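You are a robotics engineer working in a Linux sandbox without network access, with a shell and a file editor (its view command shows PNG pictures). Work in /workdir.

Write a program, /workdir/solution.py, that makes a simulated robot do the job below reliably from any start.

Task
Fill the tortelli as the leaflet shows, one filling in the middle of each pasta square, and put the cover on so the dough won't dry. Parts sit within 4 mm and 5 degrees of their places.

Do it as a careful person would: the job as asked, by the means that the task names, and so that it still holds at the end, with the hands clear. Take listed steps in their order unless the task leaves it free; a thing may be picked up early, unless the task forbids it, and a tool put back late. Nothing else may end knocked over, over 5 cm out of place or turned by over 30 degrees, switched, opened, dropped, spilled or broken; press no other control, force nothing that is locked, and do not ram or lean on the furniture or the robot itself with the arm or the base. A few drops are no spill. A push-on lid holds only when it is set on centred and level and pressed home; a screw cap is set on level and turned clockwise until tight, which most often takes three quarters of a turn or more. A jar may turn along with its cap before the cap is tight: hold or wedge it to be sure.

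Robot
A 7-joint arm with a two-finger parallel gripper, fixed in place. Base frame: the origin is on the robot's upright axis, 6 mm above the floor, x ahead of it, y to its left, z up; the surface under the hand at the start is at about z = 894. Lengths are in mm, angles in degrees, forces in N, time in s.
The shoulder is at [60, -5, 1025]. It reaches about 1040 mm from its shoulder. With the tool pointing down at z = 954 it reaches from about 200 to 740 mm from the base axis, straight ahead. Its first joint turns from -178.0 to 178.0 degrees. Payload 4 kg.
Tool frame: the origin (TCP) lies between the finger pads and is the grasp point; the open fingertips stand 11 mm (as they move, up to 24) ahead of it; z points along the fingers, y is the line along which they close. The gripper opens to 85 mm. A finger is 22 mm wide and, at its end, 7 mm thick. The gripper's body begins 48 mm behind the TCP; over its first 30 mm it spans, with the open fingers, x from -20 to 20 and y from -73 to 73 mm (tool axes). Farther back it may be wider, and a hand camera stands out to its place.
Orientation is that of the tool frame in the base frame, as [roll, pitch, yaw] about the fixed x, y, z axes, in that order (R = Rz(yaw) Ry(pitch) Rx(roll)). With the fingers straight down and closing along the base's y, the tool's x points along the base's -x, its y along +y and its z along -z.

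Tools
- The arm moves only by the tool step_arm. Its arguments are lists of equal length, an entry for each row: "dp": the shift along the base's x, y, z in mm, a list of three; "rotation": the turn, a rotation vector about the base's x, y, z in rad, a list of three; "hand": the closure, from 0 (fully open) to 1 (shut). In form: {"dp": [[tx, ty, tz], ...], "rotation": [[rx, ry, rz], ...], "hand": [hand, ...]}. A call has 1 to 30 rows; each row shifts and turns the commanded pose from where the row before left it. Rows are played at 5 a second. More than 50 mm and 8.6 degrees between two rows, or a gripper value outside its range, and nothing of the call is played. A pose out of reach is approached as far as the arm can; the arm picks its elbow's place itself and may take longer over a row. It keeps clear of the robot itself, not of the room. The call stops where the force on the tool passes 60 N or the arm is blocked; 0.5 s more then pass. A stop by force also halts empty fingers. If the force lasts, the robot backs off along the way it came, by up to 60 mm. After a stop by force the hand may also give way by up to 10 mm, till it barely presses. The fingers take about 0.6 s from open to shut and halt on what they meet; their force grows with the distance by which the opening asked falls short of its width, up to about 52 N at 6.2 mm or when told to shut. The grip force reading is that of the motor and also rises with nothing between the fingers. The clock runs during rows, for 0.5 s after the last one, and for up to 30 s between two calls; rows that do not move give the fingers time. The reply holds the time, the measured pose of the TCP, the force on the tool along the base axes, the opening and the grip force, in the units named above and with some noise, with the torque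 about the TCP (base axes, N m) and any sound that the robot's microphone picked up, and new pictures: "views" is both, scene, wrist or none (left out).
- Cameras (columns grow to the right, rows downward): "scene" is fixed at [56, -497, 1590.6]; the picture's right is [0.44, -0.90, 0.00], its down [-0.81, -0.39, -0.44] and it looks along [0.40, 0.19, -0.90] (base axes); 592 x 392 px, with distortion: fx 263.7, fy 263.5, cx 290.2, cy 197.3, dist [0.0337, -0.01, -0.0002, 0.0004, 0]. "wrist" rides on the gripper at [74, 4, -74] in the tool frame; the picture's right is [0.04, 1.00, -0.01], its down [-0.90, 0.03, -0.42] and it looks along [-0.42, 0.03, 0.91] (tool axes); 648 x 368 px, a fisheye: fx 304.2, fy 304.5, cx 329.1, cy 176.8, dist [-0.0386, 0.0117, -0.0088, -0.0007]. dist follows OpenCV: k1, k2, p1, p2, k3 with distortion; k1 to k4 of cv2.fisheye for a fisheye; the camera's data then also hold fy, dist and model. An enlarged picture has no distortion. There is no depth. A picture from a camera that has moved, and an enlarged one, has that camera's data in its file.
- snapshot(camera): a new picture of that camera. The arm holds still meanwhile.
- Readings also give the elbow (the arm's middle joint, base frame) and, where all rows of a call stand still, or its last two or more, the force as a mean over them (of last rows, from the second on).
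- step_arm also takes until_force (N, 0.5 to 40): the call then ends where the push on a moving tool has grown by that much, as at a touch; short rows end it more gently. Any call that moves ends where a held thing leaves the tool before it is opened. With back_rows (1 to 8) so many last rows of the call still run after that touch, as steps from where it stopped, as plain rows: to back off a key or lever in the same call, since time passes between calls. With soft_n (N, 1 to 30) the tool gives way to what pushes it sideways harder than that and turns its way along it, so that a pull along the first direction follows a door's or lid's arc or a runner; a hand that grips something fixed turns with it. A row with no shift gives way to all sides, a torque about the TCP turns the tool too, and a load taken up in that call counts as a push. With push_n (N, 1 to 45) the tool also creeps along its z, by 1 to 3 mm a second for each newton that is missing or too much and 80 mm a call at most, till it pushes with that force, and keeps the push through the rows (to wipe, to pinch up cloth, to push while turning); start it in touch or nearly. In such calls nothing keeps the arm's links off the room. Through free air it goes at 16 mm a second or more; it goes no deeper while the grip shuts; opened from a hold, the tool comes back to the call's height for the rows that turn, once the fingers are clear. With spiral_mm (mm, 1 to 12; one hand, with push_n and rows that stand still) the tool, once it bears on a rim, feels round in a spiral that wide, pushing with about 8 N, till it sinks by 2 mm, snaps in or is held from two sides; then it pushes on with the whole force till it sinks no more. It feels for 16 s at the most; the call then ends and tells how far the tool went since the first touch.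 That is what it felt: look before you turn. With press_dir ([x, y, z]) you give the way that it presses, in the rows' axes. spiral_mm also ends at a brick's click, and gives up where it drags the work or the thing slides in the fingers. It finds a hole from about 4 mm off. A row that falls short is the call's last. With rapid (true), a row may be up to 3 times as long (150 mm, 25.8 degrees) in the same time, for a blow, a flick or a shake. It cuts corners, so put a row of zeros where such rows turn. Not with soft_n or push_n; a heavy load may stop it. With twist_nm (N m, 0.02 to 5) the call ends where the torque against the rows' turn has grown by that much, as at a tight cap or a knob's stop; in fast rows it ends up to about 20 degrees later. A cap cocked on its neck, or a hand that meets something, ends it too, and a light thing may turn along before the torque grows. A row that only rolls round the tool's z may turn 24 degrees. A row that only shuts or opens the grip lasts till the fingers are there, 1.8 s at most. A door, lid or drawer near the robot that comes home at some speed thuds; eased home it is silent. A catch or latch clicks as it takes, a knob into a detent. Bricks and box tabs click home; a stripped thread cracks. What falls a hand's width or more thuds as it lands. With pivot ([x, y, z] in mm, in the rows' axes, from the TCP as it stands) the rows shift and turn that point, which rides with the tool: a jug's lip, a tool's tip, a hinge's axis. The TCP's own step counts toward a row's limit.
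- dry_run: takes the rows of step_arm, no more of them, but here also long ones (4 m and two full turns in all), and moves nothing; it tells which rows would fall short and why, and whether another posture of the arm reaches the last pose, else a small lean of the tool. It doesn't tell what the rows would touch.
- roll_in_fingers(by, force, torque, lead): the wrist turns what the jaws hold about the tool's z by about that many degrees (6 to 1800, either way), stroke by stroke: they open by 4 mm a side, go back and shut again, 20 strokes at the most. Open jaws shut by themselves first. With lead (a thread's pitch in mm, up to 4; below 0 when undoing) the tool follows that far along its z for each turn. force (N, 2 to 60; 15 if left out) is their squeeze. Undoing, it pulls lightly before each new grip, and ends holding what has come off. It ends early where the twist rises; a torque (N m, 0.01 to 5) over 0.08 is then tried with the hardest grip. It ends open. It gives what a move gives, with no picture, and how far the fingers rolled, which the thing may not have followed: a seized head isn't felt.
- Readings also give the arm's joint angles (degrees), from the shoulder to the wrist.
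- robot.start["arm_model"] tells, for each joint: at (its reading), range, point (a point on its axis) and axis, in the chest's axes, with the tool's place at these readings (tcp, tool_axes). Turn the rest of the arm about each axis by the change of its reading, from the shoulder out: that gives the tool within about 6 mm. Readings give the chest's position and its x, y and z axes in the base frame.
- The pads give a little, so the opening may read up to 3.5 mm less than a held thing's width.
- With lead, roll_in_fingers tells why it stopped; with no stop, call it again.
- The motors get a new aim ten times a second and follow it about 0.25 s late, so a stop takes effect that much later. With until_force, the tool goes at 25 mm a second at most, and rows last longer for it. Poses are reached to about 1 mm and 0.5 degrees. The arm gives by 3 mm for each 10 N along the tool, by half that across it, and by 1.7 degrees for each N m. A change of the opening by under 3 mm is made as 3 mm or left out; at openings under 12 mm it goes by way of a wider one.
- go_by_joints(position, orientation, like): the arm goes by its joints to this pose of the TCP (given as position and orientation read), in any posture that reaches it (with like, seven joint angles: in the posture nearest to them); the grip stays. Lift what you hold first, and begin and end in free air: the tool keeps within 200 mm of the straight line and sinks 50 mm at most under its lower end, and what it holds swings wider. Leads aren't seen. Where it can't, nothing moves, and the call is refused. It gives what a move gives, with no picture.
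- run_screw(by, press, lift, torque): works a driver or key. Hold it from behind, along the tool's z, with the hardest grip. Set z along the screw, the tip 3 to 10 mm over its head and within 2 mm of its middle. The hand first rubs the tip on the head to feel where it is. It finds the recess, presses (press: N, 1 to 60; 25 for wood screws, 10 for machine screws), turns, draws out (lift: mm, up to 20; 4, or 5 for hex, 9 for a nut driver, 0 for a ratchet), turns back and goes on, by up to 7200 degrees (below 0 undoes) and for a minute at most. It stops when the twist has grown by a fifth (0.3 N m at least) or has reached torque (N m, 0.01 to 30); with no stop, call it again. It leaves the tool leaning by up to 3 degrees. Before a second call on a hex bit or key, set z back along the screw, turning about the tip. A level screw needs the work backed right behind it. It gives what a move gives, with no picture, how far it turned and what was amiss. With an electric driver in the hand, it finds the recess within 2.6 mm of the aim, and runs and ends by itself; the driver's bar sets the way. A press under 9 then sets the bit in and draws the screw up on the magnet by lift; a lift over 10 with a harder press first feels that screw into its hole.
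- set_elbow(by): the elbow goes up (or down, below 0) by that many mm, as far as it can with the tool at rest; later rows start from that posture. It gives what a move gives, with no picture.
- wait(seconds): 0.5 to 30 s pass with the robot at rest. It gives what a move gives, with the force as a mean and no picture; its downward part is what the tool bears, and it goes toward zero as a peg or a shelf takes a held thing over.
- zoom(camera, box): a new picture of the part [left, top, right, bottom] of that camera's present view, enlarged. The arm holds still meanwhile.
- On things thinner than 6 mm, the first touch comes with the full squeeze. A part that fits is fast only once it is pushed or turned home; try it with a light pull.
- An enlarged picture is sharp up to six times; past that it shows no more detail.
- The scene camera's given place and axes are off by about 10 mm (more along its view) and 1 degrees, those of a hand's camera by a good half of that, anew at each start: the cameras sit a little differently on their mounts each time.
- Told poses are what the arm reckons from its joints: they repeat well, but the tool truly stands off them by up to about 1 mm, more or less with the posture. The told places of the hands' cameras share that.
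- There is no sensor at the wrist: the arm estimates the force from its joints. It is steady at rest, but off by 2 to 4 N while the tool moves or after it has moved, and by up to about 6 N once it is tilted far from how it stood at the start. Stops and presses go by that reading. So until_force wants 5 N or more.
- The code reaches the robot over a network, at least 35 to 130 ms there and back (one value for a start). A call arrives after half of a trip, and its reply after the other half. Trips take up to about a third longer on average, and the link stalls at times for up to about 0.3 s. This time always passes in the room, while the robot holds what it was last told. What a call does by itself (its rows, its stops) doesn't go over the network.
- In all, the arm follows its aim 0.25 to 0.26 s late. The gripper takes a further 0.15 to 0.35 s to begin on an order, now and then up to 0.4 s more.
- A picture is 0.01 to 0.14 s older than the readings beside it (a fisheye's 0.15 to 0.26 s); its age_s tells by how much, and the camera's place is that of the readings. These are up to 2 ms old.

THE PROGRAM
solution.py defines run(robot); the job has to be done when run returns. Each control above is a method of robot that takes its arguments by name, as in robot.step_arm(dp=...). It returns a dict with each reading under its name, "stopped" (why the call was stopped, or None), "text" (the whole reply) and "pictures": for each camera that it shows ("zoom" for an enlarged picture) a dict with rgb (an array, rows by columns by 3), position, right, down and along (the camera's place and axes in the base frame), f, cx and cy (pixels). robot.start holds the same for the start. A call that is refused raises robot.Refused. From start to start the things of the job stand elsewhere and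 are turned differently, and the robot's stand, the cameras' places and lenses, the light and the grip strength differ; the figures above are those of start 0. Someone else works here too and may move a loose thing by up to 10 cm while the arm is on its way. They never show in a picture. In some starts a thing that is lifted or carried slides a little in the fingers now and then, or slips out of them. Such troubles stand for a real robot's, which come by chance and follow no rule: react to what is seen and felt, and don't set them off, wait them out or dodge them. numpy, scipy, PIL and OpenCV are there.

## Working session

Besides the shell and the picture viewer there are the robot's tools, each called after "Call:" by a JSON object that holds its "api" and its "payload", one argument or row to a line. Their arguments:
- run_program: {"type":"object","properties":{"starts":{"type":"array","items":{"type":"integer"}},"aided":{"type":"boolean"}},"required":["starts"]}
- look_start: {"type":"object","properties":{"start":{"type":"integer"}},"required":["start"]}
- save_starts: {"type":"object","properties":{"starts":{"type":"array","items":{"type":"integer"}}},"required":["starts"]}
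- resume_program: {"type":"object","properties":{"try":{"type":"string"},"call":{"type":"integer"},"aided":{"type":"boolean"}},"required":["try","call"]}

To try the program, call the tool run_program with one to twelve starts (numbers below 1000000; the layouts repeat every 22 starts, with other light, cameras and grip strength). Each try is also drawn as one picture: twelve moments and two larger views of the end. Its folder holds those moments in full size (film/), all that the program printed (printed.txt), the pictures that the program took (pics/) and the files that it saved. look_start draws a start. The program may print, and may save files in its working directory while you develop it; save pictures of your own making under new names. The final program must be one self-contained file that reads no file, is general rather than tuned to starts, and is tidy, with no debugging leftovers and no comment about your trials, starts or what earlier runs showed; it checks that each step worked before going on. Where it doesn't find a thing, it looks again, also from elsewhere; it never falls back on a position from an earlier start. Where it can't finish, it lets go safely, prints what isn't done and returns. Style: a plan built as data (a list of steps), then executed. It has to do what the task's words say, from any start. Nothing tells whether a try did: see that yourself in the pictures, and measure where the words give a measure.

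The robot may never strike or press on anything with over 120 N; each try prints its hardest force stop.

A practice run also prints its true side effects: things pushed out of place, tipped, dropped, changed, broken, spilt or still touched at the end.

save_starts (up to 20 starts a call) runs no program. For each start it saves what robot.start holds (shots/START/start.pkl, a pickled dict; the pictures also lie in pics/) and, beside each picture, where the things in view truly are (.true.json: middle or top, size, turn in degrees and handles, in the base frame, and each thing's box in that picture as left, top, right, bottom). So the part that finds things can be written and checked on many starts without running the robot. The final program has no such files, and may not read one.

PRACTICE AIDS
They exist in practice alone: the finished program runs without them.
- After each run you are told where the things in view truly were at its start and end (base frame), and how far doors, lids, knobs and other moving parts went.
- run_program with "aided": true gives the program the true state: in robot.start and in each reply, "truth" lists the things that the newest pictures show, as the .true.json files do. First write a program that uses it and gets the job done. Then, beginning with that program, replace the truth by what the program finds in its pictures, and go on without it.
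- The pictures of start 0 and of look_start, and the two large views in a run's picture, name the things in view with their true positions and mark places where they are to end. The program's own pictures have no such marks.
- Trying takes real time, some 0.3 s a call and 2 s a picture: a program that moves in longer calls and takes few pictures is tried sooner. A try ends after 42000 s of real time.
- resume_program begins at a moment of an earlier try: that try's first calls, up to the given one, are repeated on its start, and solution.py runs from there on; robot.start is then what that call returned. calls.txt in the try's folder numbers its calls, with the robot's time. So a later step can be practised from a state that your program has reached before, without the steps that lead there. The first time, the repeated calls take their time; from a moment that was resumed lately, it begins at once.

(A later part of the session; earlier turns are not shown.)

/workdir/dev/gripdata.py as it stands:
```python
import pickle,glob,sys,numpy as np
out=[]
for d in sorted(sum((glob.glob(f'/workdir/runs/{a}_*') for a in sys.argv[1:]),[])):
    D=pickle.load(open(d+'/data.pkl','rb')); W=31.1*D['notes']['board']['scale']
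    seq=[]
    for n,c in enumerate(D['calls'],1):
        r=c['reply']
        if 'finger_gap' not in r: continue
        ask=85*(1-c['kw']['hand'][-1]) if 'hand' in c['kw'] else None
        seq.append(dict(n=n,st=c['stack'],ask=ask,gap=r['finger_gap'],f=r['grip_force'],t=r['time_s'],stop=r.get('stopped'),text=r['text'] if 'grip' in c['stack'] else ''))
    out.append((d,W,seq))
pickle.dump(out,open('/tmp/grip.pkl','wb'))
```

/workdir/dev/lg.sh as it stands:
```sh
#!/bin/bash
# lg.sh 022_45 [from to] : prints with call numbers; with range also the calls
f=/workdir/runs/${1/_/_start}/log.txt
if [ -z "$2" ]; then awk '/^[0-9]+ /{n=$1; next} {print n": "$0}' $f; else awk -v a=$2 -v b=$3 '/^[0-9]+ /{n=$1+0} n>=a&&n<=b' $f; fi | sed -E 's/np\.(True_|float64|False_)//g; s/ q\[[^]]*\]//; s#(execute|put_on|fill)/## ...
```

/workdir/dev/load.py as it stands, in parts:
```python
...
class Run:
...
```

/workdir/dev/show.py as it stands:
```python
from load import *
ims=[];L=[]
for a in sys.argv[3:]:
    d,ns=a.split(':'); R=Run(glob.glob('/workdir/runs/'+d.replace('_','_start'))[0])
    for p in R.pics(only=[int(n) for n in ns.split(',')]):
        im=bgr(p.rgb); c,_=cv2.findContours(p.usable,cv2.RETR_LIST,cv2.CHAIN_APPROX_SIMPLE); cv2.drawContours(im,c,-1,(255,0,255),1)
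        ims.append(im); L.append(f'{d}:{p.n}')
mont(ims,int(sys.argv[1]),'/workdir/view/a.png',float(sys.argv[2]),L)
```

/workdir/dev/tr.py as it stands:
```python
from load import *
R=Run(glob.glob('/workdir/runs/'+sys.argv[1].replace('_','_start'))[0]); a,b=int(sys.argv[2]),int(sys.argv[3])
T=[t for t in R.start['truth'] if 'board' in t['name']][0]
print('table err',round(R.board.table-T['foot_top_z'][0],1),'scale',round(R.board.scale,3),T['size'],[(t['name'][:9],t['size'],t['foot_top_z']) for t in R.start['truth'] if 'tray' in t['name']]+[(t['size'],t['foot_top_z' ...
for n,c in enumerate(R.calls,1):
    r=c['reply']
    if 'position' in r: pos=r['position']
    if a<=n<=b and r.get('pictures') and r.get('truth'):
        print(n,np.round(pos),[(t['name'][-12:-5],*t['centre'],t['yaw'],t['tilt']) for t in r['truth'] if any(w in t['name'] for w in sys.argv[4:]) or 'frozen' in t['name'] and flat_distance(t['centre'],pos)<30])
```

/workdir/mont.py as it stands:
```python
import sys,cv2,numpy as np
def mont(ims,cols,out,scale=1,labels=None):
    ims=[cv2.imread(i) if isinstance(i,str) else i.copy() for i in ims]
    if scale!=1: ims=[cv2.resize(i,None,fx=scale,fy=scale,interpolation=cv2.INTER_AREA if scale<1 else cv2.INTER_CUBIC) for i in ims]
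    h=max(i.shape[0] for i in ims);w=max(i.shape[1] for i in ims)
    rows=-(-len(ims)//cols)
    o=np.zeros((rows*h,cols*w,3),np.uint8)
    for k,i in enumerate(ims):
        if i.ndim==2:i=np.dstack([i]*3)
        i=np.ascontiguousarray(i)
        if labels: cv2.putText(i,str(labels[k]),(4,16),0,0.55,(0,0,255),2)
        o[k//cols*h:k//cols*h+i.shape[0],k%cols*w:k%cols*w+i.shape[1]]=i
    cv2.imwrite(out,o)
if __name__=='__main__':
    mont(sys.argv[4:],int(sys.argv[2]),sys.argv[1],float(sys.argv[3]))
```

Call:
{"api": "run_program", "payload": {
  "starts": [112,114,122,123,135,133,126,127],
  "aided": true
}}

```text
start 112: the program ran to its end; ended at 352 s after 264 calls; force stops 0; side effects: none; picture: runs/026_start112/film.png
truly, at the start (base frame, mm): lined tortelli board middle [555.0, -464.0, 913.0], turned -102.0 degrees; frozen spinach filling middle [455.0, -214.0, 921.0], turned -20.0 degrees; frozen spinach filling middle [512.0, -193.0, 921.0], turned -95.0 degrees; frozen spinach filling middle [566.0, -72.0, 921.0], turned -158.0 degrees; frozen spinach filling middle [608.0, -119.0, 921.0], turned -55.0 degrees; frozen spinach filling middle [654.0, -100.0, 921.0], turned 170.0 degrees; frozen chickpea filling middle [436.0, -144.0, 921.0], turned -117.0 degrees; frozen chickpea filling middle [495.0, -134.0, 921.0], turned -66.0 degrees; frozen chickpea filling middle [536.0, -99.0, 921.0], turned -165.0 degrees; frozen chickpea filling middle [536.0, -151.0, 921.0], turned 33.0 degrees; frozen chickpea filling middle [602.0, -52.0, 921.0], turned -16.0 degrees; clear pasta cover middle [621.0, -803.0, 937.0], turned 174.0 degrees; filling tray middle [541.0, -131.0, 912.0], turned -60.0 degrees
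truly, at the end (base frame, mm): lined tortelli board middle [555.0, -464.0, 913.0], turned -102.0 degrees; frozen spinach filling middle [549.0, -339.0, 923.0], turned -61.0 degrees; frozen spinach filling middle [536.0, -399.0, 923.0], turned -113.0 degrees; frozen spinach filling middle [524.0, -459.0, 923.0], turned 165.0 degrees; frozen spinach filling middle [501.0, -579.0, 923.0], turned -96.0 degrees; frozen spinach filling middle [512.0, -518.0, 923.0], turned 121.0 degrees; frozen chickpea filling middle [609.0, -351.0, 923.0], turned -129.0 degrees; frozen chickpea filling middle [597.0, -412.0, 923.0], turned -86.0 degrees; frozen chickpea filling middle [585.0, -471.0, 923.0], turned 151.0 degrees; frozen chickpea filling middle [573.0, -531.0, 923.0], turned 3.0 degrees; frozen chickpea filling middle [561.0, -592.0, 923.0], turned -61.0 degrees; clear pasta cover middle [554.0, -465.0, 942.0], turned -101.0 degrees; filling tray middle [541.0, -131.0, 912.0], turned -60.0 degrees; tortelli leaflet middle [832.0, -433.0, 1042.0], turned -88.0 degrees

start 114: the program ran to its end; ended at 433 s after 329 calls; force stops 0; side effects: none; picture: runs/026_start114/film.png
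truly, at the start (base frame, mm): lined tortelli board middle [507.0, -418.0, 912.0], turned -22.0 degrees; frozen chickpea filling middle [629.0, -45.0, 920.0], turned 143.0 degrees; frozen chickpea filling middle [565.0, -153.0, 920.0], turned -72.0 degrees; frozen chickpea filling middle [729.0, -126.0, 920.0], turned 48.0 degrees; frozen chickpea filling middle [679.0, -50.0, 920.0], turned 85.0 degrees; frozen chickpea filling middle [627.0, -115.0, 920.0], turned 66.0 degrees; frozen spinach filling middle [529.0, -122.0, 920.0], turned -147.0 degrees; frozen spinach filling middle [563.0, -89.0, 920.0], turned 68.0 degrees; frozen spinach filling middle [677.0, -129.0, 920.0], turned -129.0 degrees; frozen spinach filling middle [743.0, -78.0, 920.0], turned -143.0 degrees; frozen spinach filling middle [508.0, -82.0, 920.0], turned 7.0 degrees; clear pasta cover middle [553.0, -686.0, 939.0], turned 2.0 degrees; black top knob middle [553.0, 15.0, 917.0], turned -149.0 degrees; filling tray middle [631.0, -101.0, 910.0], turned -87.0 degrees; thumb nut middle [579.0, 158.0, 912.0], turned -145.0 degrees; wooden cross handle middle [638.0, 93.0, 913.0], turned -135.0 degrees
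truly, at the end (base frame, mm): lined tortelli board middle [507.0, -418.0, 912.0], turned -22.0 degrees; frozen chickpea filling middle [430.0, -422.0, 923.0], turned 169.0 degrees; frozen chickpea filling middle [366.0, -397.0, 923.0], turned -72.0 degrees; frozen chickpea filling middle [621.0, -502.0, 923.0], turned 17.0 degrees; frozen chickpea filling middle [494.0, -449.0, 923.0], turned 86.0 degrees; frozen chickpea filling middle [557.0, -476.0, 923.0], turned 33.0 degrees; frozen spinach filling middle [456.0, -359.0, 923.0], turned -175.0 degrees; frozen spinach filling middle [520.0, -386.0, 923.0], turned 38.0 degrees; frozen spinach filling middle [583.0, -412.0, 923.0], turned -154.0 degrees; frozen spinach filling middle [646.0, -439.0, 923.0], turned -172.0 degrees; frozen spinach filling middle [393.0, -334.0, 923.0], turned -28.0 degrees; clear pasta cover middle [508.0, -419.0, 945.0], turned -23.0 degrees; filling tray middle [631.0, -101.0, 910.0], turned -87.0 degrees

start 122: the program ran to its end; ended at 341 s after 274 calls; force stops 0; side effects: none; picture: runs/026_start122/film.png
truly, at the start (base frame, mm): lined tortelli board middle [648.0, -136.0, 907.0], turned -92.0 degrees; frozen chickpea filling middle [716.0, 223.0, 915.0], turned 91.0 degrees; frozen chickpea filling middle [577.0, 168.0, 915.0], turned 154.0 degrees; frozen chickpea filling middle [529.0, 154.0, 915.0], turned -47.0 degrees; frozen chickpea filling middle [646.0, 258.0, 915.0], turned 158.0 degrees; frozen chickpea filling middle [663.0, 213.0, 915.0], turned -74.0 degrees; frozen spinach filling middle [609.0, 219.0, 915.0], turned 163.0 degrees; frozen spinach filling middle [686.0, 285.0, 915.0], turned -105.0 degrees; frozen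 spinach filling middle [622.0, 178.0, 915.0], turned -140.0 degrees; frozen spinach filling middle [488.0, 204.0, 915.0], turned 163.0 degrees; frozen spinach filling middle [552.0, 217.0, 915.0], turned 140.0 degrees; clear pasta cover middle [737.0, -476.0, 933.0], turned 9.0 degrees; black top knob middle [541.0, 377.0, 913.0], turned -144.0 degrees; filling tray middle [618.0, 200.0, 906.0], turned -68.0 degrees; thumb nut middle [602.0, 421.0, 908.0], turned -122.0 degrees; thumb nut middle [559.0, 525.0, 908.0], turned -127.0 degrees
truly, at the end (base frame, mm): lined tortelli board middle [648.0, -136.0, 907.0], turned -92.0 degrees; frozen chickpea filling middle [611.0, -269.0, 918.0], turned 48.0 degrees; frozen chickpea filling middle [616.0, -68.0, 918.0], turned 128.0 degrees; frozen chickpea filling middle [617.0, 0.0, 918.0], turned -66.0 degrees; frozen chickpea filling middle [613.0, -135.0, 918.0], turned -179.0 degrees; frozen chickpea filling middle [610.0, -202.0, 918.0], turned -114.0 degrees; frozen spinach filling middle [678.0, -204.0, 918.0], turned 83.0 degrees; frozen spinach filling middle [677.0, -272.0, 918.0], turned -72.0 degrees; frozen spinach filling middle [680.0, -137.0, 918.0], turned -170.0 degrees; frozen spinach filling middle [685.0, -2.0, 918.0], turned 136.0 degrees; frozen spinach filling middle [682.0, -69.0, 918.0], turned 110.0 degrees; clear pasta cover middle [648.0, -136.0, 939.0], turned 89.0 degrees; tortelli leaflet middle [886.0, -124.0, 1024.0], turned -91.0 degrees; filling tray middle [618.0, 200.0, 906.0], turned -68.0 degrees

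start 123: the program ran to its end; ended at 314 s after 235 calls; force stops 0; side effects: none; picture: runs/026_start123/film.png
truly, at the start (base frame, mm): lined tortelli board middle [368.0, -332.0, 914.0], turned 139.0 degrees; frozen spinach filling middle [679.0, -6.0, 923.0], turned -18.0 degrees; frozen spinach filling middle [724.0, -83.0, 923.0], turned 133.0 degrees; frozen spinach filling middle [614.0, -46.0, 923.0], turned 75.0 degrees; frozen spinach filling middle [676.0, -139.0, 923.0], turned 169.0 degrees; frozen spinach filling middle [681.0, -48.0, 923.0], turned 161.0 degrees; frozen chickpea filling middle [628.0, -85.0, 923.0], turned 29.0 degrees; frozen chickpea filling middle [693.0, -196.0, 923.0], turned 24.0 degrees; frozen chickpea filling middle [585.0, 7.0, 923.0], turned -108.0 degrees; frozen chickpea filling middle [646.0, 54.0, 923.0], turned -69.0 degrees; frozen chickpea filling middle [754.0, -151.0, 923.0], turned 119.0 degrees; clear pasta cover middle [289.0, -658.0, 940.0], turned -38.0 degrees
truly, at the end (base frame, mm): lined tortelli board middle [368.0, -332.0, 914.0], turned 139.0 degrees; frozen spinach filling middle [340.0, -266.0, 925.0], turned -71.0 degrees; frozen spinach filling middle [485.0, -390.0, 925.0], turned 96.0 degrees; frozen spinach filling middle [291.0, -224.0, 925.0], turned 35.0 degrees; frozen spinach filling middle [437.0, -349.0, 925.0], turned 139.0 degrees; frozen spinach filling middle [389.0, -308.0, 925.0], turned 155.0 degrees; frozen chickpea filling middle [395.0, -398.0, 925.0], turned 7.0 degrees; frozen chickpea filling middle [249.0, -272.0, 925.0], turned 1.0 degrees; frozen chickpea filling middle [346.0, -356.0, 925.0], turned -160.0 degrees; frozen chickpea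 filling middle [297.0, -314.0, 925.0], turned -158.0 degrees; frozen chickpea filling middle [444.0, -440.0, 925.0], turned 114.0 degrees; clear pasta cover middle [369.0, -332.0, 945.0], turned -40.0 degrees; tortelli leaflet middle [663.0, -513.0, 1046.0], turned -132.0 degrees

start 135: the program ran to its end; ended at 664 s after 524 calls; force stops 0; side effects: none; picture: runs/026_start135/film.png
truly, at the start (base frame, mm): lined tortelli board middle [568.0, -424.0, 898.0], turned -69.0 degrees; frozen spinach filling middle [489.0, -84.0, 907.0], turned -19.0 degrees; frozen spinach filling middle [497.0, -27.0, 907.0], turned 134.0 degrees; frozen spinach filling middle [554.0, -45.0, 907.0], turned 175.0 degrees; frozen spinach filling middle [729.0, -114.0, 907.0], turned 23.0 degrees; frozen spinach filling middle [699.0, -185.0, 907.0], turned 40.0 degrees; frozen chickpea filling middle [547.0, -102.0, 907.0], turned -119.0 degrees; frozen chickpea filling middle [586.0, -129.0, 907.0], turned 135.0 degrees; frozen chickpea filling middle [623.0, -81.0, 907.0], turned -50.0 degrees; frozen chickpea filling middle [641.0, -148.0, 907.0], turned 152.0 degrees; frozen chickpea filling middle [680.0, -111.0, 907.0], turned -91.0 degrees; clear pasta cover middle [693.0, -746.0, 924.0], turned -6.0 degrees
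truly, at the end (base frame, mm): lined tortelli board middle [549.0, -438.0, 898.0], turned -73.0 degrees; frozen spinach filling middle [498.0, -384.0, 910.0], turned -98.0 degrees; frozen spinach filling middle [479.0, -322.0, 910.0], turned 67.0 degrees; frozen spinach filling middle [518.0, -448.0, 910.0], turned 104.0 degrees; frozen spinach filling middle [555.0, -573.0, 910.0], turned -34.0 degrees; frozen spinach filling middle [536.0, -510.0, 910.0], turned -70.0 degrees; frozen chickpea filling middle [541.0, -302.0, 910.0], turned -175.0 degrees; frozen chickpea filling middle [561.0, -365.0, 910.0], turned 69.0 degrees; frozen chickpea filling middle [579.0, -429.0, 910.0], turned -125.0 degrees; frozen chickpea filling middle [599.0, -491.0, 910.0], turned 121.0 degrees; frozen chickpea filling middle [618.0, -556.0, 910.0], turned -129.0 degrees; clear pasta cover middle [549.0, -438.0, 930.0], turned -73.0 degrees; filling tray middle [606.0, -104.0, 898.0], turned -108.0 degrees; tortelli leaflet middle [835.0, -444.0, 1016.0], turned -91.0 degrees

start 133: the program ran to its end; ended at 363 s after 297 calls; force stops 0; side effects: none; picture: runs/026_start133/film.png
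truly, at the start (base frame, mm): lined tortelli board middle [582.0, -128.0, 906.0], turned 2.0 degrees; frozen chickpea filling middle [574.0, 233.0, 914.0], turned -134.0 degrees; frozen chickpea filling middle [548.0, 185.0, 914.0], turned 118.0 degrees; frozen chickpea filling middle [584.0, 157.0, 914.0], turned 110.0 degrees; frozen chickpea filling middle [639.0, 236.0, 914.0], turned 37.0 degrees; frozen chickpea filling middle [520.0, 151.0, 914.0], turned -57.0 degrees; frozen spinach filling middle [468.0, 149.0, 914.0], turned 72.0 degrees; frozen spinach filling middle [709.0, 220.0, 914.0], turned -49.0 degrees; frozen spinach filling middle [717.0, 152.0, 914.0], turned 83.0 degrees; frozen spinach filling middle [635.0, 168.0, 914.0], turned 77.0 degrees; frozen spinach filling middle [477.0, 221.0, 914.0], turned -142.0 degrees; clear pasta cover middle [696.0, -452.0, 932.0], turned 5.0 degrees
truly, at the end (base frame, mm): lined tortelli board middle [582.0, -128.0, 906.0], turned 2.0 degrees; frozen chickpea filling middle [452.0, -167.0, 917.0], turned 111.0 degrees; frozen chickpea filling middle [584.0, -160.0, 917.0], turned 81.0 degrees; frozen chickpea filling middle [649.0, -159.0, 917.0], turned 78.0 degrees; frozen chickpea filling middle [714.0, -156.0, 917.0], turned -59.0 degrees; frozen chickpea filling middle [517.0, -163.0, 917.0], turned -95.0 degrees; frozen spinach filling middle [580.0, -97.0, 917.0], turned 40.0 degrees; frozen spinach filling middle [711.0, -91.0, 917.0], turned -76.0 degrees; frozen spinach filling middle [515.0, -98.0, 917.0], turned -3.0 degrees; frozen spinach filling middle [645.0, -92.0, 917.0], turned 52.0 degrees; frozen spinach filling middle [449.0, -101.0, 917.0], turned 111.0 degrees; clear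 pasta cover middle [584.0, -128.0, 938.0], turned 2.0 degrees; tortelli leaflet middle [930.0, -117.0, 1024.0], turned -83.0 degrees; filling tray middle [589.0, 181.0, 905.0], turned -84.0 degrees

start 126: the program ran to its end; ended at 325 s after 255 calls; force stops 0; side effects: none; picture: runs/026_start126/film.png
truly, at the start (base frame, mm): lined tortelli board middle [544.0, -394.0, 901.0], turned -79.0 degrees; frozen chickpea filling middle [562.0, -133.0, 909.0], turned -138.0 degrees; frozen chickpea filling middle [643.0, -68.0, 909.0], turned 57.0 degrees; frozen chickpea filling middle [602.0, -83.0, 909.0], turned 149.0 degrees; frozen chickpea filling middle [499.0, -139.0, 909.0], turned 29.0 degrees; frozen chickpea filling middle [531.0, -47.0, 909.0], turned 106.0 degrees; frozen spinach filling middle [665.0, 34.0, 909.0], turned -77.0 degrees; frozen spinach filling middle [574.0, -16.0, 909.0], turned 37.0 degrees; frozen spinach filling middle [480.0, -68.0, 909.0], turned 7.0 degrees; frozen spinach filling middle [694.0, -67.0, 909.0], turned -115.0 degrees; frozen spinach filling middle [638.0, -16.0, 909.0], turned 177.0 degrees; clear pasta cover middle [662.0, -732.0, 927.0], turned 2.0 degrees; filling tray middle [591.0, -61.0, 900.0], turned -65.0 degrees; black top knob middle [465.0, 49.0, 907.0], turned -39.0 degrees
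truly, at the end (base frame, mm): lined tortelli board middle [544.0, -394.0, 901.0], turned -79.0 degrees; frozen chickpea filling middle [485.0, -269.0, 913.0], turned -116.0 degrees; frozen chickpea filling middle [535.0, -530.0, 913.0], turned 15.0 degrees; frozen chickpea filling middle [509.0, -400.0, 913.0], turned 117.0 degrees; frozen chickpea filling middle [499.0, -333.0, 913.0], turned -5.0 degrees; frozen chickpea filling middle [523.0, -465.0, 913.0], turned 71.0 degrees; frozen spinach filling middle [576.0, -388.0, 913.0], turned -52.0 degrees; frozen spinach filling middle [563.0, -322.0, 913.0], turned 51.0 degrees; frozen spinach filling middle [550.0, -257.0, 913.0], turned 4.0 degrees; frozen spinach filling middle [587.0, -454.0, 913.0], turned -104.0 degrees; frozen spinach filling middle [601.0, -520.0, 913.0], turned 134.0 degrees; clear pasta cover middle [544.0, -394.0, 933.0], turned 101.0 degrees; filling tray middle [591.0, -61.0, 900.0], turned -65.0 degrees; tortelli leaflet middle [836.0, -387.0, 1034.0], turned -87.0 degrees

start 127: the program ran to its end; ended at 432 s after 330 calls; force stops 0; side effects: none; picture: runs/026_start127/film.png
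truly, at the start (base frame, mm): lined tortelli board middle [686.0, 106.0, 907.0], turned -125.0 degrees; frozen spinach filling middle [406.0, 461.0, 915.0], turned 105.0 degrees; frozen spinach filling middle [447.0, 282.0, 915.0], turned -65.0 degrees; frozen spinach filling middle [463.0, 325.0, 915.0], turned 116.0 degrees; frozen spinach filling middle [348.0, 302.0, 915.0], turned -8.0 degrees; frozen spinach filling middle [398.0, 386.0, 915.0], turned -169.0 degrees; frozen chickpea filling middle [347.0, 260.0, 915.0], turned 99.0 degrees; frozen chickpea filling middle [454.0, 385.0, 915.0], turned 76.0 degrees; frozen chickpea filling middle [394.0, 231.0, 915.0], turned 104.0 degrees; frozen chickpea filling middle [486.0, 429.0, 915.0], turned -168.0 degrees; frozen chickpea filling middle [401.0, 345.0, 915.0], turned -159.0 degrees; clear pasta cover middle [878.0, -57.0, 932.0], turned 72.0 degrees
truly, at the end (base frame, mm): lined tortelli board middle [686.0, 106.0, 907.0], turned -125.0 degrees; frozen spinach filling middle [588.0, 20.0, 918.0], turned 125.0 degrees; frozen spinach filling middle [659.0, 124.0, 918.0], turned -74.0 degrees; frozen spinach filling middle [696.0, 175.0, 918.0], turned 119.0 degrees; frozen spinach filling middle [624.0, 72.0, 918.0], turned -3.0 degrees; frozen spinach filling middle [732.0, 226.0, 918.0], turned 161.0 degrees; frozen chickpea filling middle [347.0, 260.0, 915.0], turned 99.0 degrees; frozen chickpea filling middle [712.0, 88.0, 918.0], turned 42.0 degrees; frozen chickpea filling middle [639.0, -16.0, 918.0], turned 52.0 degrees; frozen chickpea filling middle [784.0, 193.0, 918.0], turned 137.0 degrees; frozen chickpea filling middle [676.0, 36.0, 918.0], turned 159.0 degrees; clear pasta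 cover middle [686.0, 105.0, 937.0], turned 55.0 degrees; filling tray middle [419.0, 336.0, 907.0], turned -19.0 degrees; tortelli leaflet middle [855.0, 375.0, 1023.0], turned -35.0 degrees
```

```bash
cd /workdir && cp dev/final.py solution.py && cd dev && python ev.py 026; python gripdata.py 026; python /tmp/g2.py | head -10 | cut -c1-500
```

```text
112(L2) n264 GRASP:10 PLACED:10 KNOB:2 SEAT:1 GRIP:32 left:0 | fill 2.6 tilt 0 cover [ 1 -1] 1d z6 t0 | Done:
114(L4) n329 GRASP:13 PLACED:11 KNOB:1 SEAT:1 TROUBLE:1 LOOKAGAIN:1 GRIP:55 left:0 | fill 2.2 tilt 0 cover [ 1 -1] -1d z7 t0 | Done:
122(L12) n274 GRASP:13 PLACED:10 KNOB:1 SEAT:1 GRIP:37 left:0 | fill 2.2 tilt 0 cover [0 0] 1d z6 t0 | Done:
123(L13) n235 GRASP:11 PLACED:10 KNOB:1 SEAT:1 GRIP:23 left:0 | fill 2.1 tilt 0 cover [-1 -1] 1d z6 t0 | Done:
126(L16) n255 GRASP:10 PLACED:10 KNOB:2 SEAT:1 LOOKAGAIN:1 GRIP:24 left:0 | fill 2.5 tilt 0 cover [0 0] 0d z6 t0 | Done:
127(L17) n330 GRASP:12 PLACED:9 KNOB:4 SEAT:4 TROUBLE:2 LOOKAGAIN:1 GRIP:36 left:0 | fill 62.7 tilt 0 cover [1 1] 0d z6 t0 | Not done: a chickpea filling on square 2 along the green edge (the square is taken or out 
133(L1) n297 GRASP:14 PLACED:11 KNOB:1 SEAT:1 GRIP:47 left:0 | fill 1.9 tilt 0 cover [2 0] 0d z6 t0 | Done:
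135(L3) n524 GRASP:22 PLACED:20 KNOB:5 SEAT:2 GRIP:62 left:0 | fill 2.0 tilt 0 cover [0 0] 0d z6 t0 MOVED board 24 4 | Done:
0 1 12 hold mean 0.80 min pct [0.1 0.2 0.3 0.6]
1 1.3 24 hold mean 0.97 min pct [0.  0.1 0.5 0.8]
1.3 1.6 11 hold mean 1.48 min pct [0.9 1.  1.  1.3]
1.6 2 19 hold mean 1.67 min pct [0.7 0.7 1.  1.5]
2 3 22 hold mean 2.10 min pct [1.4 1.4 1.6 1.8]
3 9 6 hold mean 2.77 min pct [1.3 1.6 2.5 2.6]
[(0.8, 0.2, np.float64(0.3333333333333333), 'tart112', 55), (1.0, 0.1, np.float64(0.43333333333333335), 'tart114', 170), (1.1, 0.0, np.float64(0.3666666666666667), 'tart122', 159), (0.8, 0.1, np.float64(0.5666666666666667), 'tart122', 223), (1.0, 0.2, np.float64(0.4000000000000001), 'tart123', 124), (0.9, 0.2, np.float64(0.39999999999999997), 'tart126', 116), (1.1, 0.4, np.float64(0.6666666666666666), 'tart133', 73), (0.8, 0.3, np.float64(0.5), 'tart135', 186), (1.0, 0.4, np.float64(0.7333333333
top forces [2.3, 2.4, 2.4, 2.4, 2.5, 2.5, 2.6, 2.7, 2.8, 3.1, 3.1, 3.2, 3.3, 3.5, 3.6]
first touch W-ask pct [0.7 0.7 0.9 1.3 1.5 1.7]Traceback (most recent call last):
  File "/tmp/g2.py", line 20, in <module>
    f0=np.array([s[0][2] for d,s in seqs if abs(s[0][0]-.8)<.05]); print('first closing force',np.percentile(f0,[25,50,75,90,99,100]))
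                                                                                               ~~~~~~~~~~~~~^^^^^^^^^^^^^^^^^^^^^^^^^
    return _quantile_unchecked(
        a, q, axis, out, overwrite_input, method, keepdims, weights)
    return _ureduce(a,
                    func=_quantile_ureduce_func,
    ...<5 lines>...
                    overwrite_input=overwrite_input,
                    method=method)
    r = func(a, **kwargs)
    result = _quantile(arr,
                       quantiles=q,
    ...<2 lines>...
                       out=out,
                       weights=wgt)
    slices_having_nans = np.isnan(arr[-1, ...])
                                  ~~~^^^^^^^^^
IndexError: index -1 is out of bounds for axis 0 with size 0
```

```bash
cd /workdir && for r in 127 135; do W=130 dev/lg.sh 026_$r | grep -v 'GRIP [0-9]\|SIGHT\|CAL\|HOVER' | sed -E 's/\([0-9]+, [0-9]+, [0-9]+, , \([0-9.]+\)\)//; s/ +/ /g' | tr '\n' ';' ; echo; echo; done; W=130 dev/lg.sh 026_114 | grep -B3 -A3 'LOOKAGAIN' | grep -v "GRIP [0-9]"; W=130 dev/lg.sh 026_126 | grep  -A1 'LOOKAGAIN'
```

```text
27: GRASP chickpea green 1 [487.3 428.5 905.2] 25 15 0 11;37: LOOKAGAIN;46: PLACED [ 0.4 -0.4 0. ];46: GRASP chickpea green 2 [455.5 384.3 905.2] 0 5 0 2;53: TROUBLE the square is taken or out of reach;60: GRASP chickpea green 2 [455.9 384. 905.2] 0 5 0 2;69: TROUBLE the square is taken or out of reach;76: GRASP chickpea green 3 [456.6 383.9 905.2] 0 0 0 0;93: PLACED [1.1 0.1 0. ];93: GRASP chickpea green 4 [401.7 343.1 905.2] 0 0 0 0;114: PLACED [-0.1 -1.9 0. ];114: GRASP chickpea green 5 [395.5 230.1 905.2] 15 0 0 2;127: PLACED [-0.6 -0.8 0. ];127: GRASP spinach ochre 1 [399.5 386. 905.2] 0 10 0 4;146: PLACED [ 0.9 -1.5 0. ];146: GRASP spinach ochre 2 [464. 324.9 905.2] -25 0 0 5;169: PLACED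 [ 0.6 -0.3 0. ];169: GRASP spinach ochre 3 [448.3 281.8 905.2] -15 0 0 4;188: PLACED [-0.1 -0.2 0. ];188: GRASP spinach ochre 4 [346.1 300.4 905.2] -45 30 0 45;209: PLACED [ 0. -0.4 0. ];209: GRASP spinach ochre 5 [405.2 463.9 905.2] -70 0 -16 68;219: GRASP spinach ochre 5 [403.2 447.2 905.2] -70 0 0 7;236: PLACED [-0.2 -0.5 0. ];240: MISFILLED [];251: COVER [878.1 -58. 964.6] 72.3 [-0.2 0.2] 19.0;253: COVER [877.7 -56.8 964.6] 72.2 [-0.3 0.2] 20.2;253: KNOB 10 28 -16;261: HAND [ 0.4 -0.4 0.1] -0.1 [0.3 0.2] 12.8 fix [ -1.4 0.3 -55.6] -0.2;263: DOWN [0.1 0.4 4.1] -0.33;264: DOWN [ 0.6 -0.1 4.3] 0.06;270: SEAT [ 1. -0. 3.6];270: KNOB 0 28 0;278: HAND [-0. -0.7 0.9] 0.11 [-1. -0.2] 8.3 fix [ 0.5 1. -56. ] 0.03;280: DOWN [0.8 0.2 4. ] 0.02;281: DOWN [0.3 0.1 3.9] 0.02;287: SEAT [ 1.7 -0. 3.7];287: KNOB 0 28 0;295: HAND [-0.1 -0.8 -0.8] 1.23 [ 0.2 -0.3] 7.9 fix [ -1.4 2.1 -54. ] -1.11;297: HAND [ 0.5 -0.4 0. ] 0.59 [0.4 0.8] 8.6 fix [ -0.4 -1.9 -54.8] -0.45;299: DOWN [ 0.1 -1. 8.4] -0.01;300: DOWN [ 0.3 -1. 8.3] -0.01;306: SEAT [ 0.4 -3.7 7.4];306: KNOB 0 28 0;314: HAND [ 0.1 -0.3 -0.6] -1.82 [ 0.3 -0.3] 8.4 fix [ -1.4 -0.1 -54.3] 1.96;316: HAND [-0.1 0.1 0. ] 0.17 [-0.2 -0.2] 11.0 fix [ 0.1 -0.1 -55. ] -0.14;318: DOWN [ 0.2 -0.8 0.2] 0.19;324: SEAT [ 0.5 -0.8 -0.1];328: Not done: a chickpea filling on square 2 along the green edge (the square is taken or out of reach).;

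27: GRASP chickpea green 5 [ 678.7 -111.8 894.5] 0 25 0 10;46: PLACED [ 0.2 -0.1 0. ];46: GRASP chickpea green 4 [ 640.1 -148.4 894.5] 0 15 0 6;71: PLACED [ 0.5 -0.9 0. ];71: GRASP chickpea green 3 [622.3 -81.3 894.5] 0 5 0 2;94: PLACED [-0.7 0.4 0. ];94: GRASP chickpea green 2 [ 585. -128.1 894.5] 0 0 0 0;109: PLACED [ 0.6 -0.6 0. ];109: GRASP chickpea green 1 [ 546.7 -102.1 894.5] 0 0 0 0;126: PLACED [-0.9 -0. 0. ];126: GRASP spinach ochre 5 [ 728.6 -113.9 894.5] 0 20 0 9;130: GRASP spinach ochre 5 [ 656.4 -115.7 894.5] 0 20 0 8;147: PLACED [ 1.8 -0.7 0. ];147: GRASP spinach ochre 4 [ 697.6 -185.4 894.5] 80 5 0 10;160: PLACED [ 0.4 -0.6 0. ];160: GRASP spinach ochre 3 [553.9 -45. 894.5] -15 0 0 5;181: PLACED [0.8 0.8 0. ];181: GRASP spinach ochre 2 [488.2 -83.2 894.5] 0 0 0 0;195: PLACED [0.6 0.7 0. ];195: GRASP spinach ochre 1 [497.6 -27.6 894.5] -10 0 0 1;208: PLACED [-0.1 0.2 0. ];212: MISFILLED [];223: COVER [ 690.4 -745.8 956.7] 173.9 [ 0. -0.1] 27.3;225: COVER [ 691.6 -746.8 956.7] 173.8 [-0.3 0.2] 30.1;225: KNOB -5 60 0;246: COVER [ 470.9 -728.9 956.7] 173.4 [ 0.2 -0.1] 26.1;248: COVER [ 472.5 -730.4 956.7] 173.3 [ 0.2 -0.1] 34.7;248: KNOB 20 32 -63;256: HAND [ 0.7 2.8 -3.7] -2.09 [-0.4 1.3] 8.0 fix [ -1. -0.9 -51.4] 2.16;258: HAND [-0.1 0. 0.1] -0.48 [-1. 1.3] 9.3 fix [ -0.6 -0.3 -51.8] 0.55;260: DOWN [-0.7 -0. 10.3] -0.12;261: DOWN [-0.7 -0. 10. ] 0.04;268: SEAT [-0.9 1.9 7.8];268: KNOB 0 28 0;276: HAND [-0.2 0.5 0.1] NO BOARD ;279: DOWN [-0.1 -0.6 0. ] -0.01;292: COVER [ 564.7 -427.6 969.6] 100.9 [ 3.9 -1.7] 5.4;294: COVER [ 564.2 -427.8 969.7] 102.8 [ 7.3 -0.4] 8.1;294: KNOB 60 36 -109;303: DOWN [-0.8 -0.1 -0.6] 0.01;316: COVER [ 471. -728.1 956.7] 3.4 [-0.2 0.1] 28.1;318: COVER [ 472.2 -729.6 956.7] 3.3 [-0.3 0.1] 31.5;324: MISFILLED [('chickpea', 'green',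 5), ('chickpea', 'green', 4), ('chickpea', 'green', 3), ('chickpea', 'green', 2), ('chickpea;324: GRASP chickpea green 5 [ 632.7 -546.3 897.6] 5 20 0 37;343: PLACED None;345: GRASP chickpea green 5 [ 616.6 -555.8 897.6] 0 20 0 38;347: GRASP chickpea green 4 [ 608.1 -486. 897.6] 0 10 0 29;362: PLACED [-0.2 0.1 0. ];362: GRASP chickpea green 3 [ 586.6 -421. 897.6] 40 0 0 20;377: PLACED [-1.1 -0.5 0. ];377: GRASP chickpea green 2 [ 566.2 -360.3 897.6] 40 0 0 16;398: PLACED [-0. 0.4 0. ];398: GRASP chickpea green 1 [ 544.2 -297.2 897.6] 35 0 0 11;417: PLACED [-0.5 -0.3 0. ];417: GRASP spinach ochre 5 [ 570.8 -570.3 897.6] 15 20 0 41;432: PLACED [-0.3 0.1 0. ];432: GRASP spinach ochre 4 [ 547.2 -504.7 897.6] 0 5 0 30;447: PLACED [-0. 0.2 0. ];447: GRASP spinach ochre 3 [ 525.3 -441.4 897.6] 45 0 0 24;462: PLACED [ 0.5 -0.6 0. ];462: GRASP spinach ochre 2 [ 503.2 -379. 897.6] 45 0 0 19;475: PLACED [ 0.4 -0.3 0. ];475: GRASP spinach ochre 1 [ 482. -317.1 897.6] 40 0 0 15;496: PLACED [ 0.8 -0.7 0. ];500: MISFILLED [];500: KNOB -20 32 103;508: HAND [ 0.5 0.2 -0.4] -0.3 [-0.2 -0.2] 16.0 fix [ -2.9 -0.2 -53.4] 0.12;510: HAND [-0. -0.1 -0.2] -0.07 [-0.2 -0.2] 16.2 fix [ 0.6 -0.3 -53.9] 0.4;512: DOWN [ 0.1 -1. 0. ] 0.14;518: SEAT [ 0.4 -0.2 -0.5];522: Done: the tortelli are filled and covered.;

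174: LOOKAGAIN
184: PLACED [ 0.8 -2.3  0. ]
184: GRASP chickpea ochre 5 [ 621.7 -504.4  911.9] 0 15 0 35
36: LOOKAGAIN
45: PLACED [ 1.1 -1.9  0. ]
```

```bash
cd /workdir && W=140 dev/lg.sh 026_135 249 282 | grep -v 'SIGHT\|is_seated'; cd dev; python tr.py 026_135 248 294 cover board | sed -E "s/\('(nach|kpea) fi[^)]*\),? ?//g" | cut -c1-200; python show.py 3 0.66 026_135:256,258,266,268,276,294
```

```text
249 pick/travel/move t324.0 p[467.8,-727.1,1012.6] F[1.5,0.0,0.9] g85.2 
250 pick/zoom
HOVER [-0.4 -0.1  0. ]
251 pick/move t325.5 p[468.9,-726.3,987.4] F[0.1,-1.3,1.2] g85.2 
252 pick/feel t327.3 p[468.4,-727.3,956.8] F[0.4,-0.7,0.9] g55.2 
253 pick/set_opening t328.6 p[468.6,-727.4,959.1] F[-0.1,-0.1,4.6] g27.6 
254 lift/haul/move t330.4 p[468.1,-727.8,1011.9] F[-0.9,0.1,-4.4] g27.6 
255 carry/haul/move t334.0 p[568.6,-419.1,1020.2] F[0.3,-2.7,-4.5] g27.6 
256 lower_into_seat/line_up/zoom
HAND [ 0.7  2.8 -3.7] -2.09 [-0.4  1.3] 8.0 (87, 76, 87, , (0.0)) fix [ -1.   -0.9 -51.4] 2.16
257 line_up/haul/move t335.6 p[567.4,-420.3,1020.5] F[0.9,-1.3,-2.8] g27.6 
258 lower_into_seat/line_up/zoom
HAND [-0.1  0.   0.1] -0.48 [-1.   1.3] 9.3 (86, 82, 86, , (0.0)) fix [ -0.6  -0.3 -51.8] 0.55
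259 lower_into_seat/lower/feel t338.0 p[566.9,-419.9,988.0] F[-0.5,-1.7,-3.1] g27.6 
260 lower_into_seat/lower/feel t340.2 p[566.1,-420.6,979.0] F[1.0,0.7,-0.1] g27.6  8: FORCE
DOWN [-0.7 -0.  10.3] -0.12
261 lower_into_seat/lower/feel t341.8 p[566.1,-420.6,978.7] F[2.1,-1.7,-2.9] g27.6  5: FORCE
DOWN [-0.7 -0.  10. ] 0.04
262 release/set_opening t343.0 p[566.4,-421.0,979.3] F[0.9,-0.7,0.4] g55.2 
263 release/rise/move t344.3 p[566.2,-421.3,1034.5] F[0.1,-1.1,-0.2] g85.2 
265 view/travel/move t348.7 p[494.3,-353.4,1053.8] F[0.5,-0.8,2.0] g85.2 
267 view/travel/move t351.1 p[548.0,-398.9,1096.1] F[-1.3,0.8,-1.0] g85.2 
SEAT [-0.9  1.9  7.8]
KNOB 0 28 0
269 pick/travel/move t353.7 p[563.3,-420.5,1027.4] F[0.5,-1.2,1.1] g85.2 
270 pick/zoom
HOVER [ 0.1  1.  -0.1]
271 pick/move t355.1 p[563.2,-418.0,1000.3] F[0.0,-0.2,0.5] g85.2 
272 pick/feel t356.9 p[562.8,-418.9,972.8] F[1.7,-0.4,-0.5] g55.2 
273 pick/set_opening t358.3 p[562.6,-418.4,973.3] F[2.9,0.6,0.7] g27.6 
274 lift/haul/move t360.0 p[562.4,-418.7,1027.8] F[-1.4,-0.3,-6.3] g27.6 
275 carry/haul/move t361.2 p[564.0,-421.8,1020.4] F[0.7,0.6,-2.4] g27.6 
276 lower_into_seat/line_up/zoom
HAND [-0.2  0.5  0.1] NO BOARD (29, 29, 99, , (0.18))
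277 lower_into_seat/move t362.5 p[564.0,-421.7,1020.7] F[0.7,0.6,-2.4] g27.6 
278 put_down/lower/feel t364.4 p[563.9,-421.0,992.5] F[0.6,-1.4,-2.8] g27.6 
279 put_down/lower/feel t367.4 p[563.9,-422.3,973.3] F[0.8,0.1,0.8] g27.6 
DOWN [-0.1 -0.6  0. ] -0.01
280 put_down/release/set_opening t369.4 p[563.9,-422.4,973.6] F[-0.6,-0.7,1.7] g55.2 
281 release/rise/move t370.8 p[564.2,-422.0,1025.6] F[-0.9,-1.4,-2.0] g85.2 
282 clear_board/locate/set_opening t371.6 p[564.2,-422.0,1025.7] F[-1.0,-0.8,-2.0] g85.2 
table err -0.5 scale 0.97 [376.0, 176.0, 14.0] [([30.0, 30.0, 23.0], [895.0, 918.0]), ([30.0, 30.0, 23.0], [895.0, 918.0])]
248 [ 434. -648. 1083.] [('rtelli ', 568.0, -424.0, 898.0, -69.0, 0), (' pasta ', 473.0, -730.0, 924.0, -6.0, 0)]
250 [ 468. -727. 1013.] [('rtelli ', 568.0, -424.0, 898.0, -69.0, 0), (' pasta ', 473.0, -730.0, 924.0, -6.0, 0)]
256 [ 569. -419. 1020.] [('rtelli ', 568.0, -424.0, 898.0, -69.0, 0), (' pasta ', 570.0, -421.0, 982.0, -73.0, 3)]
258 [ 567. -420. 1020.] [('rtelli ', 568.0, -424.0, 898.0, -69.0, 0), (' pasta ', 569.0, -422.0, 983.0, -71.0, 3)]
266 [ 494. -353. 1054.] [('rtelli ', 568.0, -424.0, 898.0, -69.0, 0), (' pasta ', 567.0, -422.0, 938.0, -71.0, 0)]
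268 [ 548. -399. 1096.] [('rtelli ', 568.0, -424.0, 898.0, -69.0, 0), (' pasta ', 567.0, -422.0, 938.0, -71.0, 0)]
270 [ 563. -420. 1027.] [('rtelli ', 568.0, -424.0, 898.0, -69.0, 0), (' pasta ', 567.0, -422.0, 938.0, -71.0, 0)]
276 [ 564. -422. 1020.] [('rtelli ', 549.0, -438.0, 898.0, -73.0, 0), (' pasta ', 568.0, -425.0, 986.0, -68.0, 0)]
288 [ 520. -383. 1278.] [('rtelli ', 549.0, -438.0, 898.0, -73.0, 0), (' pasta ', 566.0, -427.0, 938.0, -68.0, 4)]
291 [ 507. -373. 1256.] [('rtelli ', 549.0, -438.0, 898.0, -73.0, 0), (' pasta ', 566.0, -427.0, 938.0, -68.0, 4)]
292 [ 507. -373. 1256.] [('rtelli ', 549.0, -438.0, 898.0, -73.0, 0), (' pasta ', 566.0, -427.0, 938.0, -68.0, 4)]
294 [ 502. -365. 1096.] [('rtelli ', 549.0, -438.0, 898.0, -73.0, 0), (' pasta ', 566.0, -427.0, 938.0, -68.0, 4)]
```

View /workdir/view/a.png

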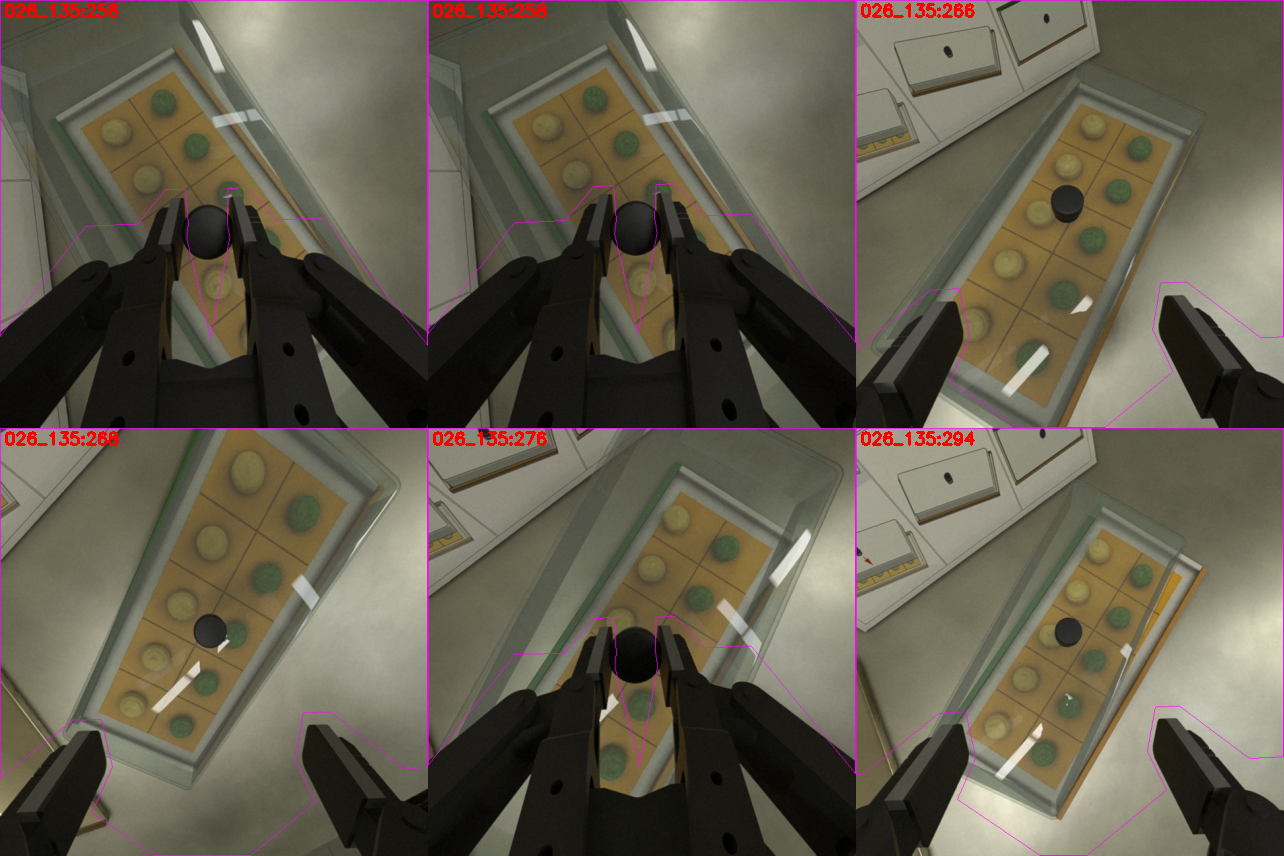

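```bash
cd /workdir/dev && cat > /tmp/t5.py <<'EOF'
from load import *
R=Run('/workdir/runs/026_start135')
for n in list(range(253,262))+list(range(271,280)):
    c=R.calls[n-1]; r=c['reply']
    if 'position' in r:
        extra=[l for l in r['text'].splitlines() if not l.startswith(('time_s','position','orientation','contact_force','wrist_t','finger','grip_f','joint','elbow','chest'))]
        print(n,r['orientation'],r['contact_force'],r['wrist_torque'],r['grip_force'],np.round(r['joint angles']).astype(int),len(c['kw'].get('dp',[])),[e[:60] for e in extra])
for n in (266,268,270,276,288):
    print(n,[(t['centre'][:2],t['tilt']) for t in R.calls[n-1]['reply']['truth'] if 'frozen' in t['name']])
print([t for t in R.calls[269]['reply']['truth'] if 'cover' in t['name'] or 'board' in t['name']])
EOF
PYTHONPATH=.:$PYTHONPATH python /tmp/t5.py; ls ../runs/026_start135/film
```

```text
253 [179.7, -32.1, -40.3] [-0.1, -0.1, 4.6] [-0.08, 0.1, -0.22] 89.1 [-66  61   0  30 -15  60  29] 1 ['mean force: [0.03, -0.87, 2.92]']
254 [179.9, -31.9, -40.4] [-0.9, 0.1, -4.4] [0.03, -0.11, -0.2] 88.4 [-65  63   1  17 -14  71  26] 6 []
255 [-179.9, -32.3, -103.4] [0.3, -2.7, -4.5] [0.46, -0.04, -0.09] 88.6 [ -9  47  40  55   2  72 -68] 15 []
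257 [-179.9, -32.3, -101.3] [0.9, -1.3, -2.8] [0.38, 0.02, -0.16] 88.6 [ -9  46  39  57   2  70 -67] 3 []
259 [179.9, -32.3, -100.8] [-0.5, -1.7, -3.1] [0.28, -0.17, 0.15] 89.0 [ -8  47  39  61   2  65 -68] 7 []
260 [179.2, -32.0, -100.4] [1.0, 0.7, -0.1] [0.22, 0.33, -0.1] 88.5 [ -9  48  39  62   2  65 -67] 12 ['stopped in row 8: the force on the tool changed by as much a']
261 [179.7, -32.1, -100.5] [2.1, -1.7, -2.9] [0.37, 0.42, -0.2] 88.4 [ -8  48  39  62   2  64 -68] 8 ['stopped in row 5: the force on the tool changed by as much a']
271 [180.0, -27.9, -39.8] [0.0, -0.2, 0.5] [0.04, 0.02, 0.06] 0.0 [-47  32 -12  80  11  42  -8] 4 []
272 [180.0, -27.9, -39.8] [1.7, -0.4, -0.5] [-0.09, 0.23, 0.04] 0.0 [-47  33 -12  82  11  37  -8] 6 []
273 [-179.7, -28.1, -40.0] [2.9, 0.6, 0.7] [0.08, 0.53, -0.08] 88.9 [-47  33 -12  83  11  37  -8] 1 ['mean force: [1.77, 0.05, 0.74]']
274 [179.9, -28.1, -39.7] [-1.4, -0.3, -6.3] [0.04, -0.18, -0.21] 88.8 [-47  30 -12  77  10  46  -7] 6 []
275 [179.9, -28.1, -39.8] [0.7, 0.6, -2.4] [0.13, 0.27, 0.07] 89.0 [-47  31 -12  77  10  45  -7] 3 []
277 [179.9, -28.1, -39.8] [0.7, 0.6, -2.4] [0.14, 0.26, 0.07] 89.2 [-47  31 -12  77  10  45  -7] 3 ['mean force: [0.73, 0.61, -2.41]']
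278 [179.9, -28.1, -39.8] [0.6, -1.4, -2.8] [0.26, 0.17, 0.09] 88.8 [-47  32 -11  80  10  40  -7] 6 []
279 [-179.7, -28.2, -40.0] [0.8, 0.1, 0.8] [0.1, 0.22, -0.17] 88.8 [-47  33 -11  82  10  37  -7] 12 []
266 [([514.0, -373.0], 0), ([490.0, -312.0], 0), ([538.0, -434.0], 0), ([586.0, -559.0], 0), ([561.0, -497.0], 0), ([551.0, -289.0], 0), ([575.0, -350.0], 0), ([598.0, -411.0], 0), ([623.0, -474.0], 0), ([646.0, -536.0], 0)]
268 [([514.0, -373.0], 0), ([490.0, -312.0], 0), ([538.0, -434.0], 0), ([586.0, -559.0], 0), ([561.0, -497.0], 0), ([551.0, -289.0], 0), ([575.0, -350.0], 0), ([598.0, -411.0], 0), ([623.0, -474.0], 0), ([646.0, -536.0], 0)]
270 [([514.0, -373.0], 0), ([490.0, -312.0], 0), ([538.0, -434.0], 0), ([586.0, -559.0], 0), ([561.0, -497.0], 0), ([551.0, -289.0], 0), ([575.0, -350.0], 0), ([598.0, -411.0], 0), ([623.0, -474.0], 0), ([646.0, -536.0], 0)]
276 [([504.0, -380.0], 0), ([482.0, -318.0], 0), ([527.0, -442.0], 0), ([571.0, -567.0], 0), ([548.0, -505.0], 0), ([544.0, -298.0], 0), ([566.0, -360.0], 0), ([587.0, -421.0], 0), ([609.0, -486.0], 0), ([634.0, -545.0], 0)]
288 [([504.0, -380.0], 0), ([482.0, -318.0], 0), ([527.0, -442.0], 0), ([571.0, -567.0], 0), ([548.0, -505.0], 0), ([544.0, -298.0], 0), ([566.0, -360.0], 0), ([587.0, -421.0], 0), ([609.0, -486.0], 0), ([634.0, -545.0], 0)]
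[{'name': 'lined tortelli board', 'centre': [568.0, -424.0, 898.0], 'size': [376.0, 176.0, 14.0], 'yaw': -69.0, 'tilt': 0, 'foot_top_z': [891.0, 905.0]}, {'name': 'clear pasta cover', 'centre': [567.0, -422.0, 938.0], 'size': [357.0, 157.0, 66.0], 'yaw': -71.0, 'tilt': 0, 'foot_top_z': [905.0, 971.0]}]
00_0s.png
01_35s.png
02_58s.png
03_93s.png
04_132s.png
05_165s.png
06_229s.png
07_285s.png
08_399s.png
09_549s.png
10_610s.png
11_664s.png
```

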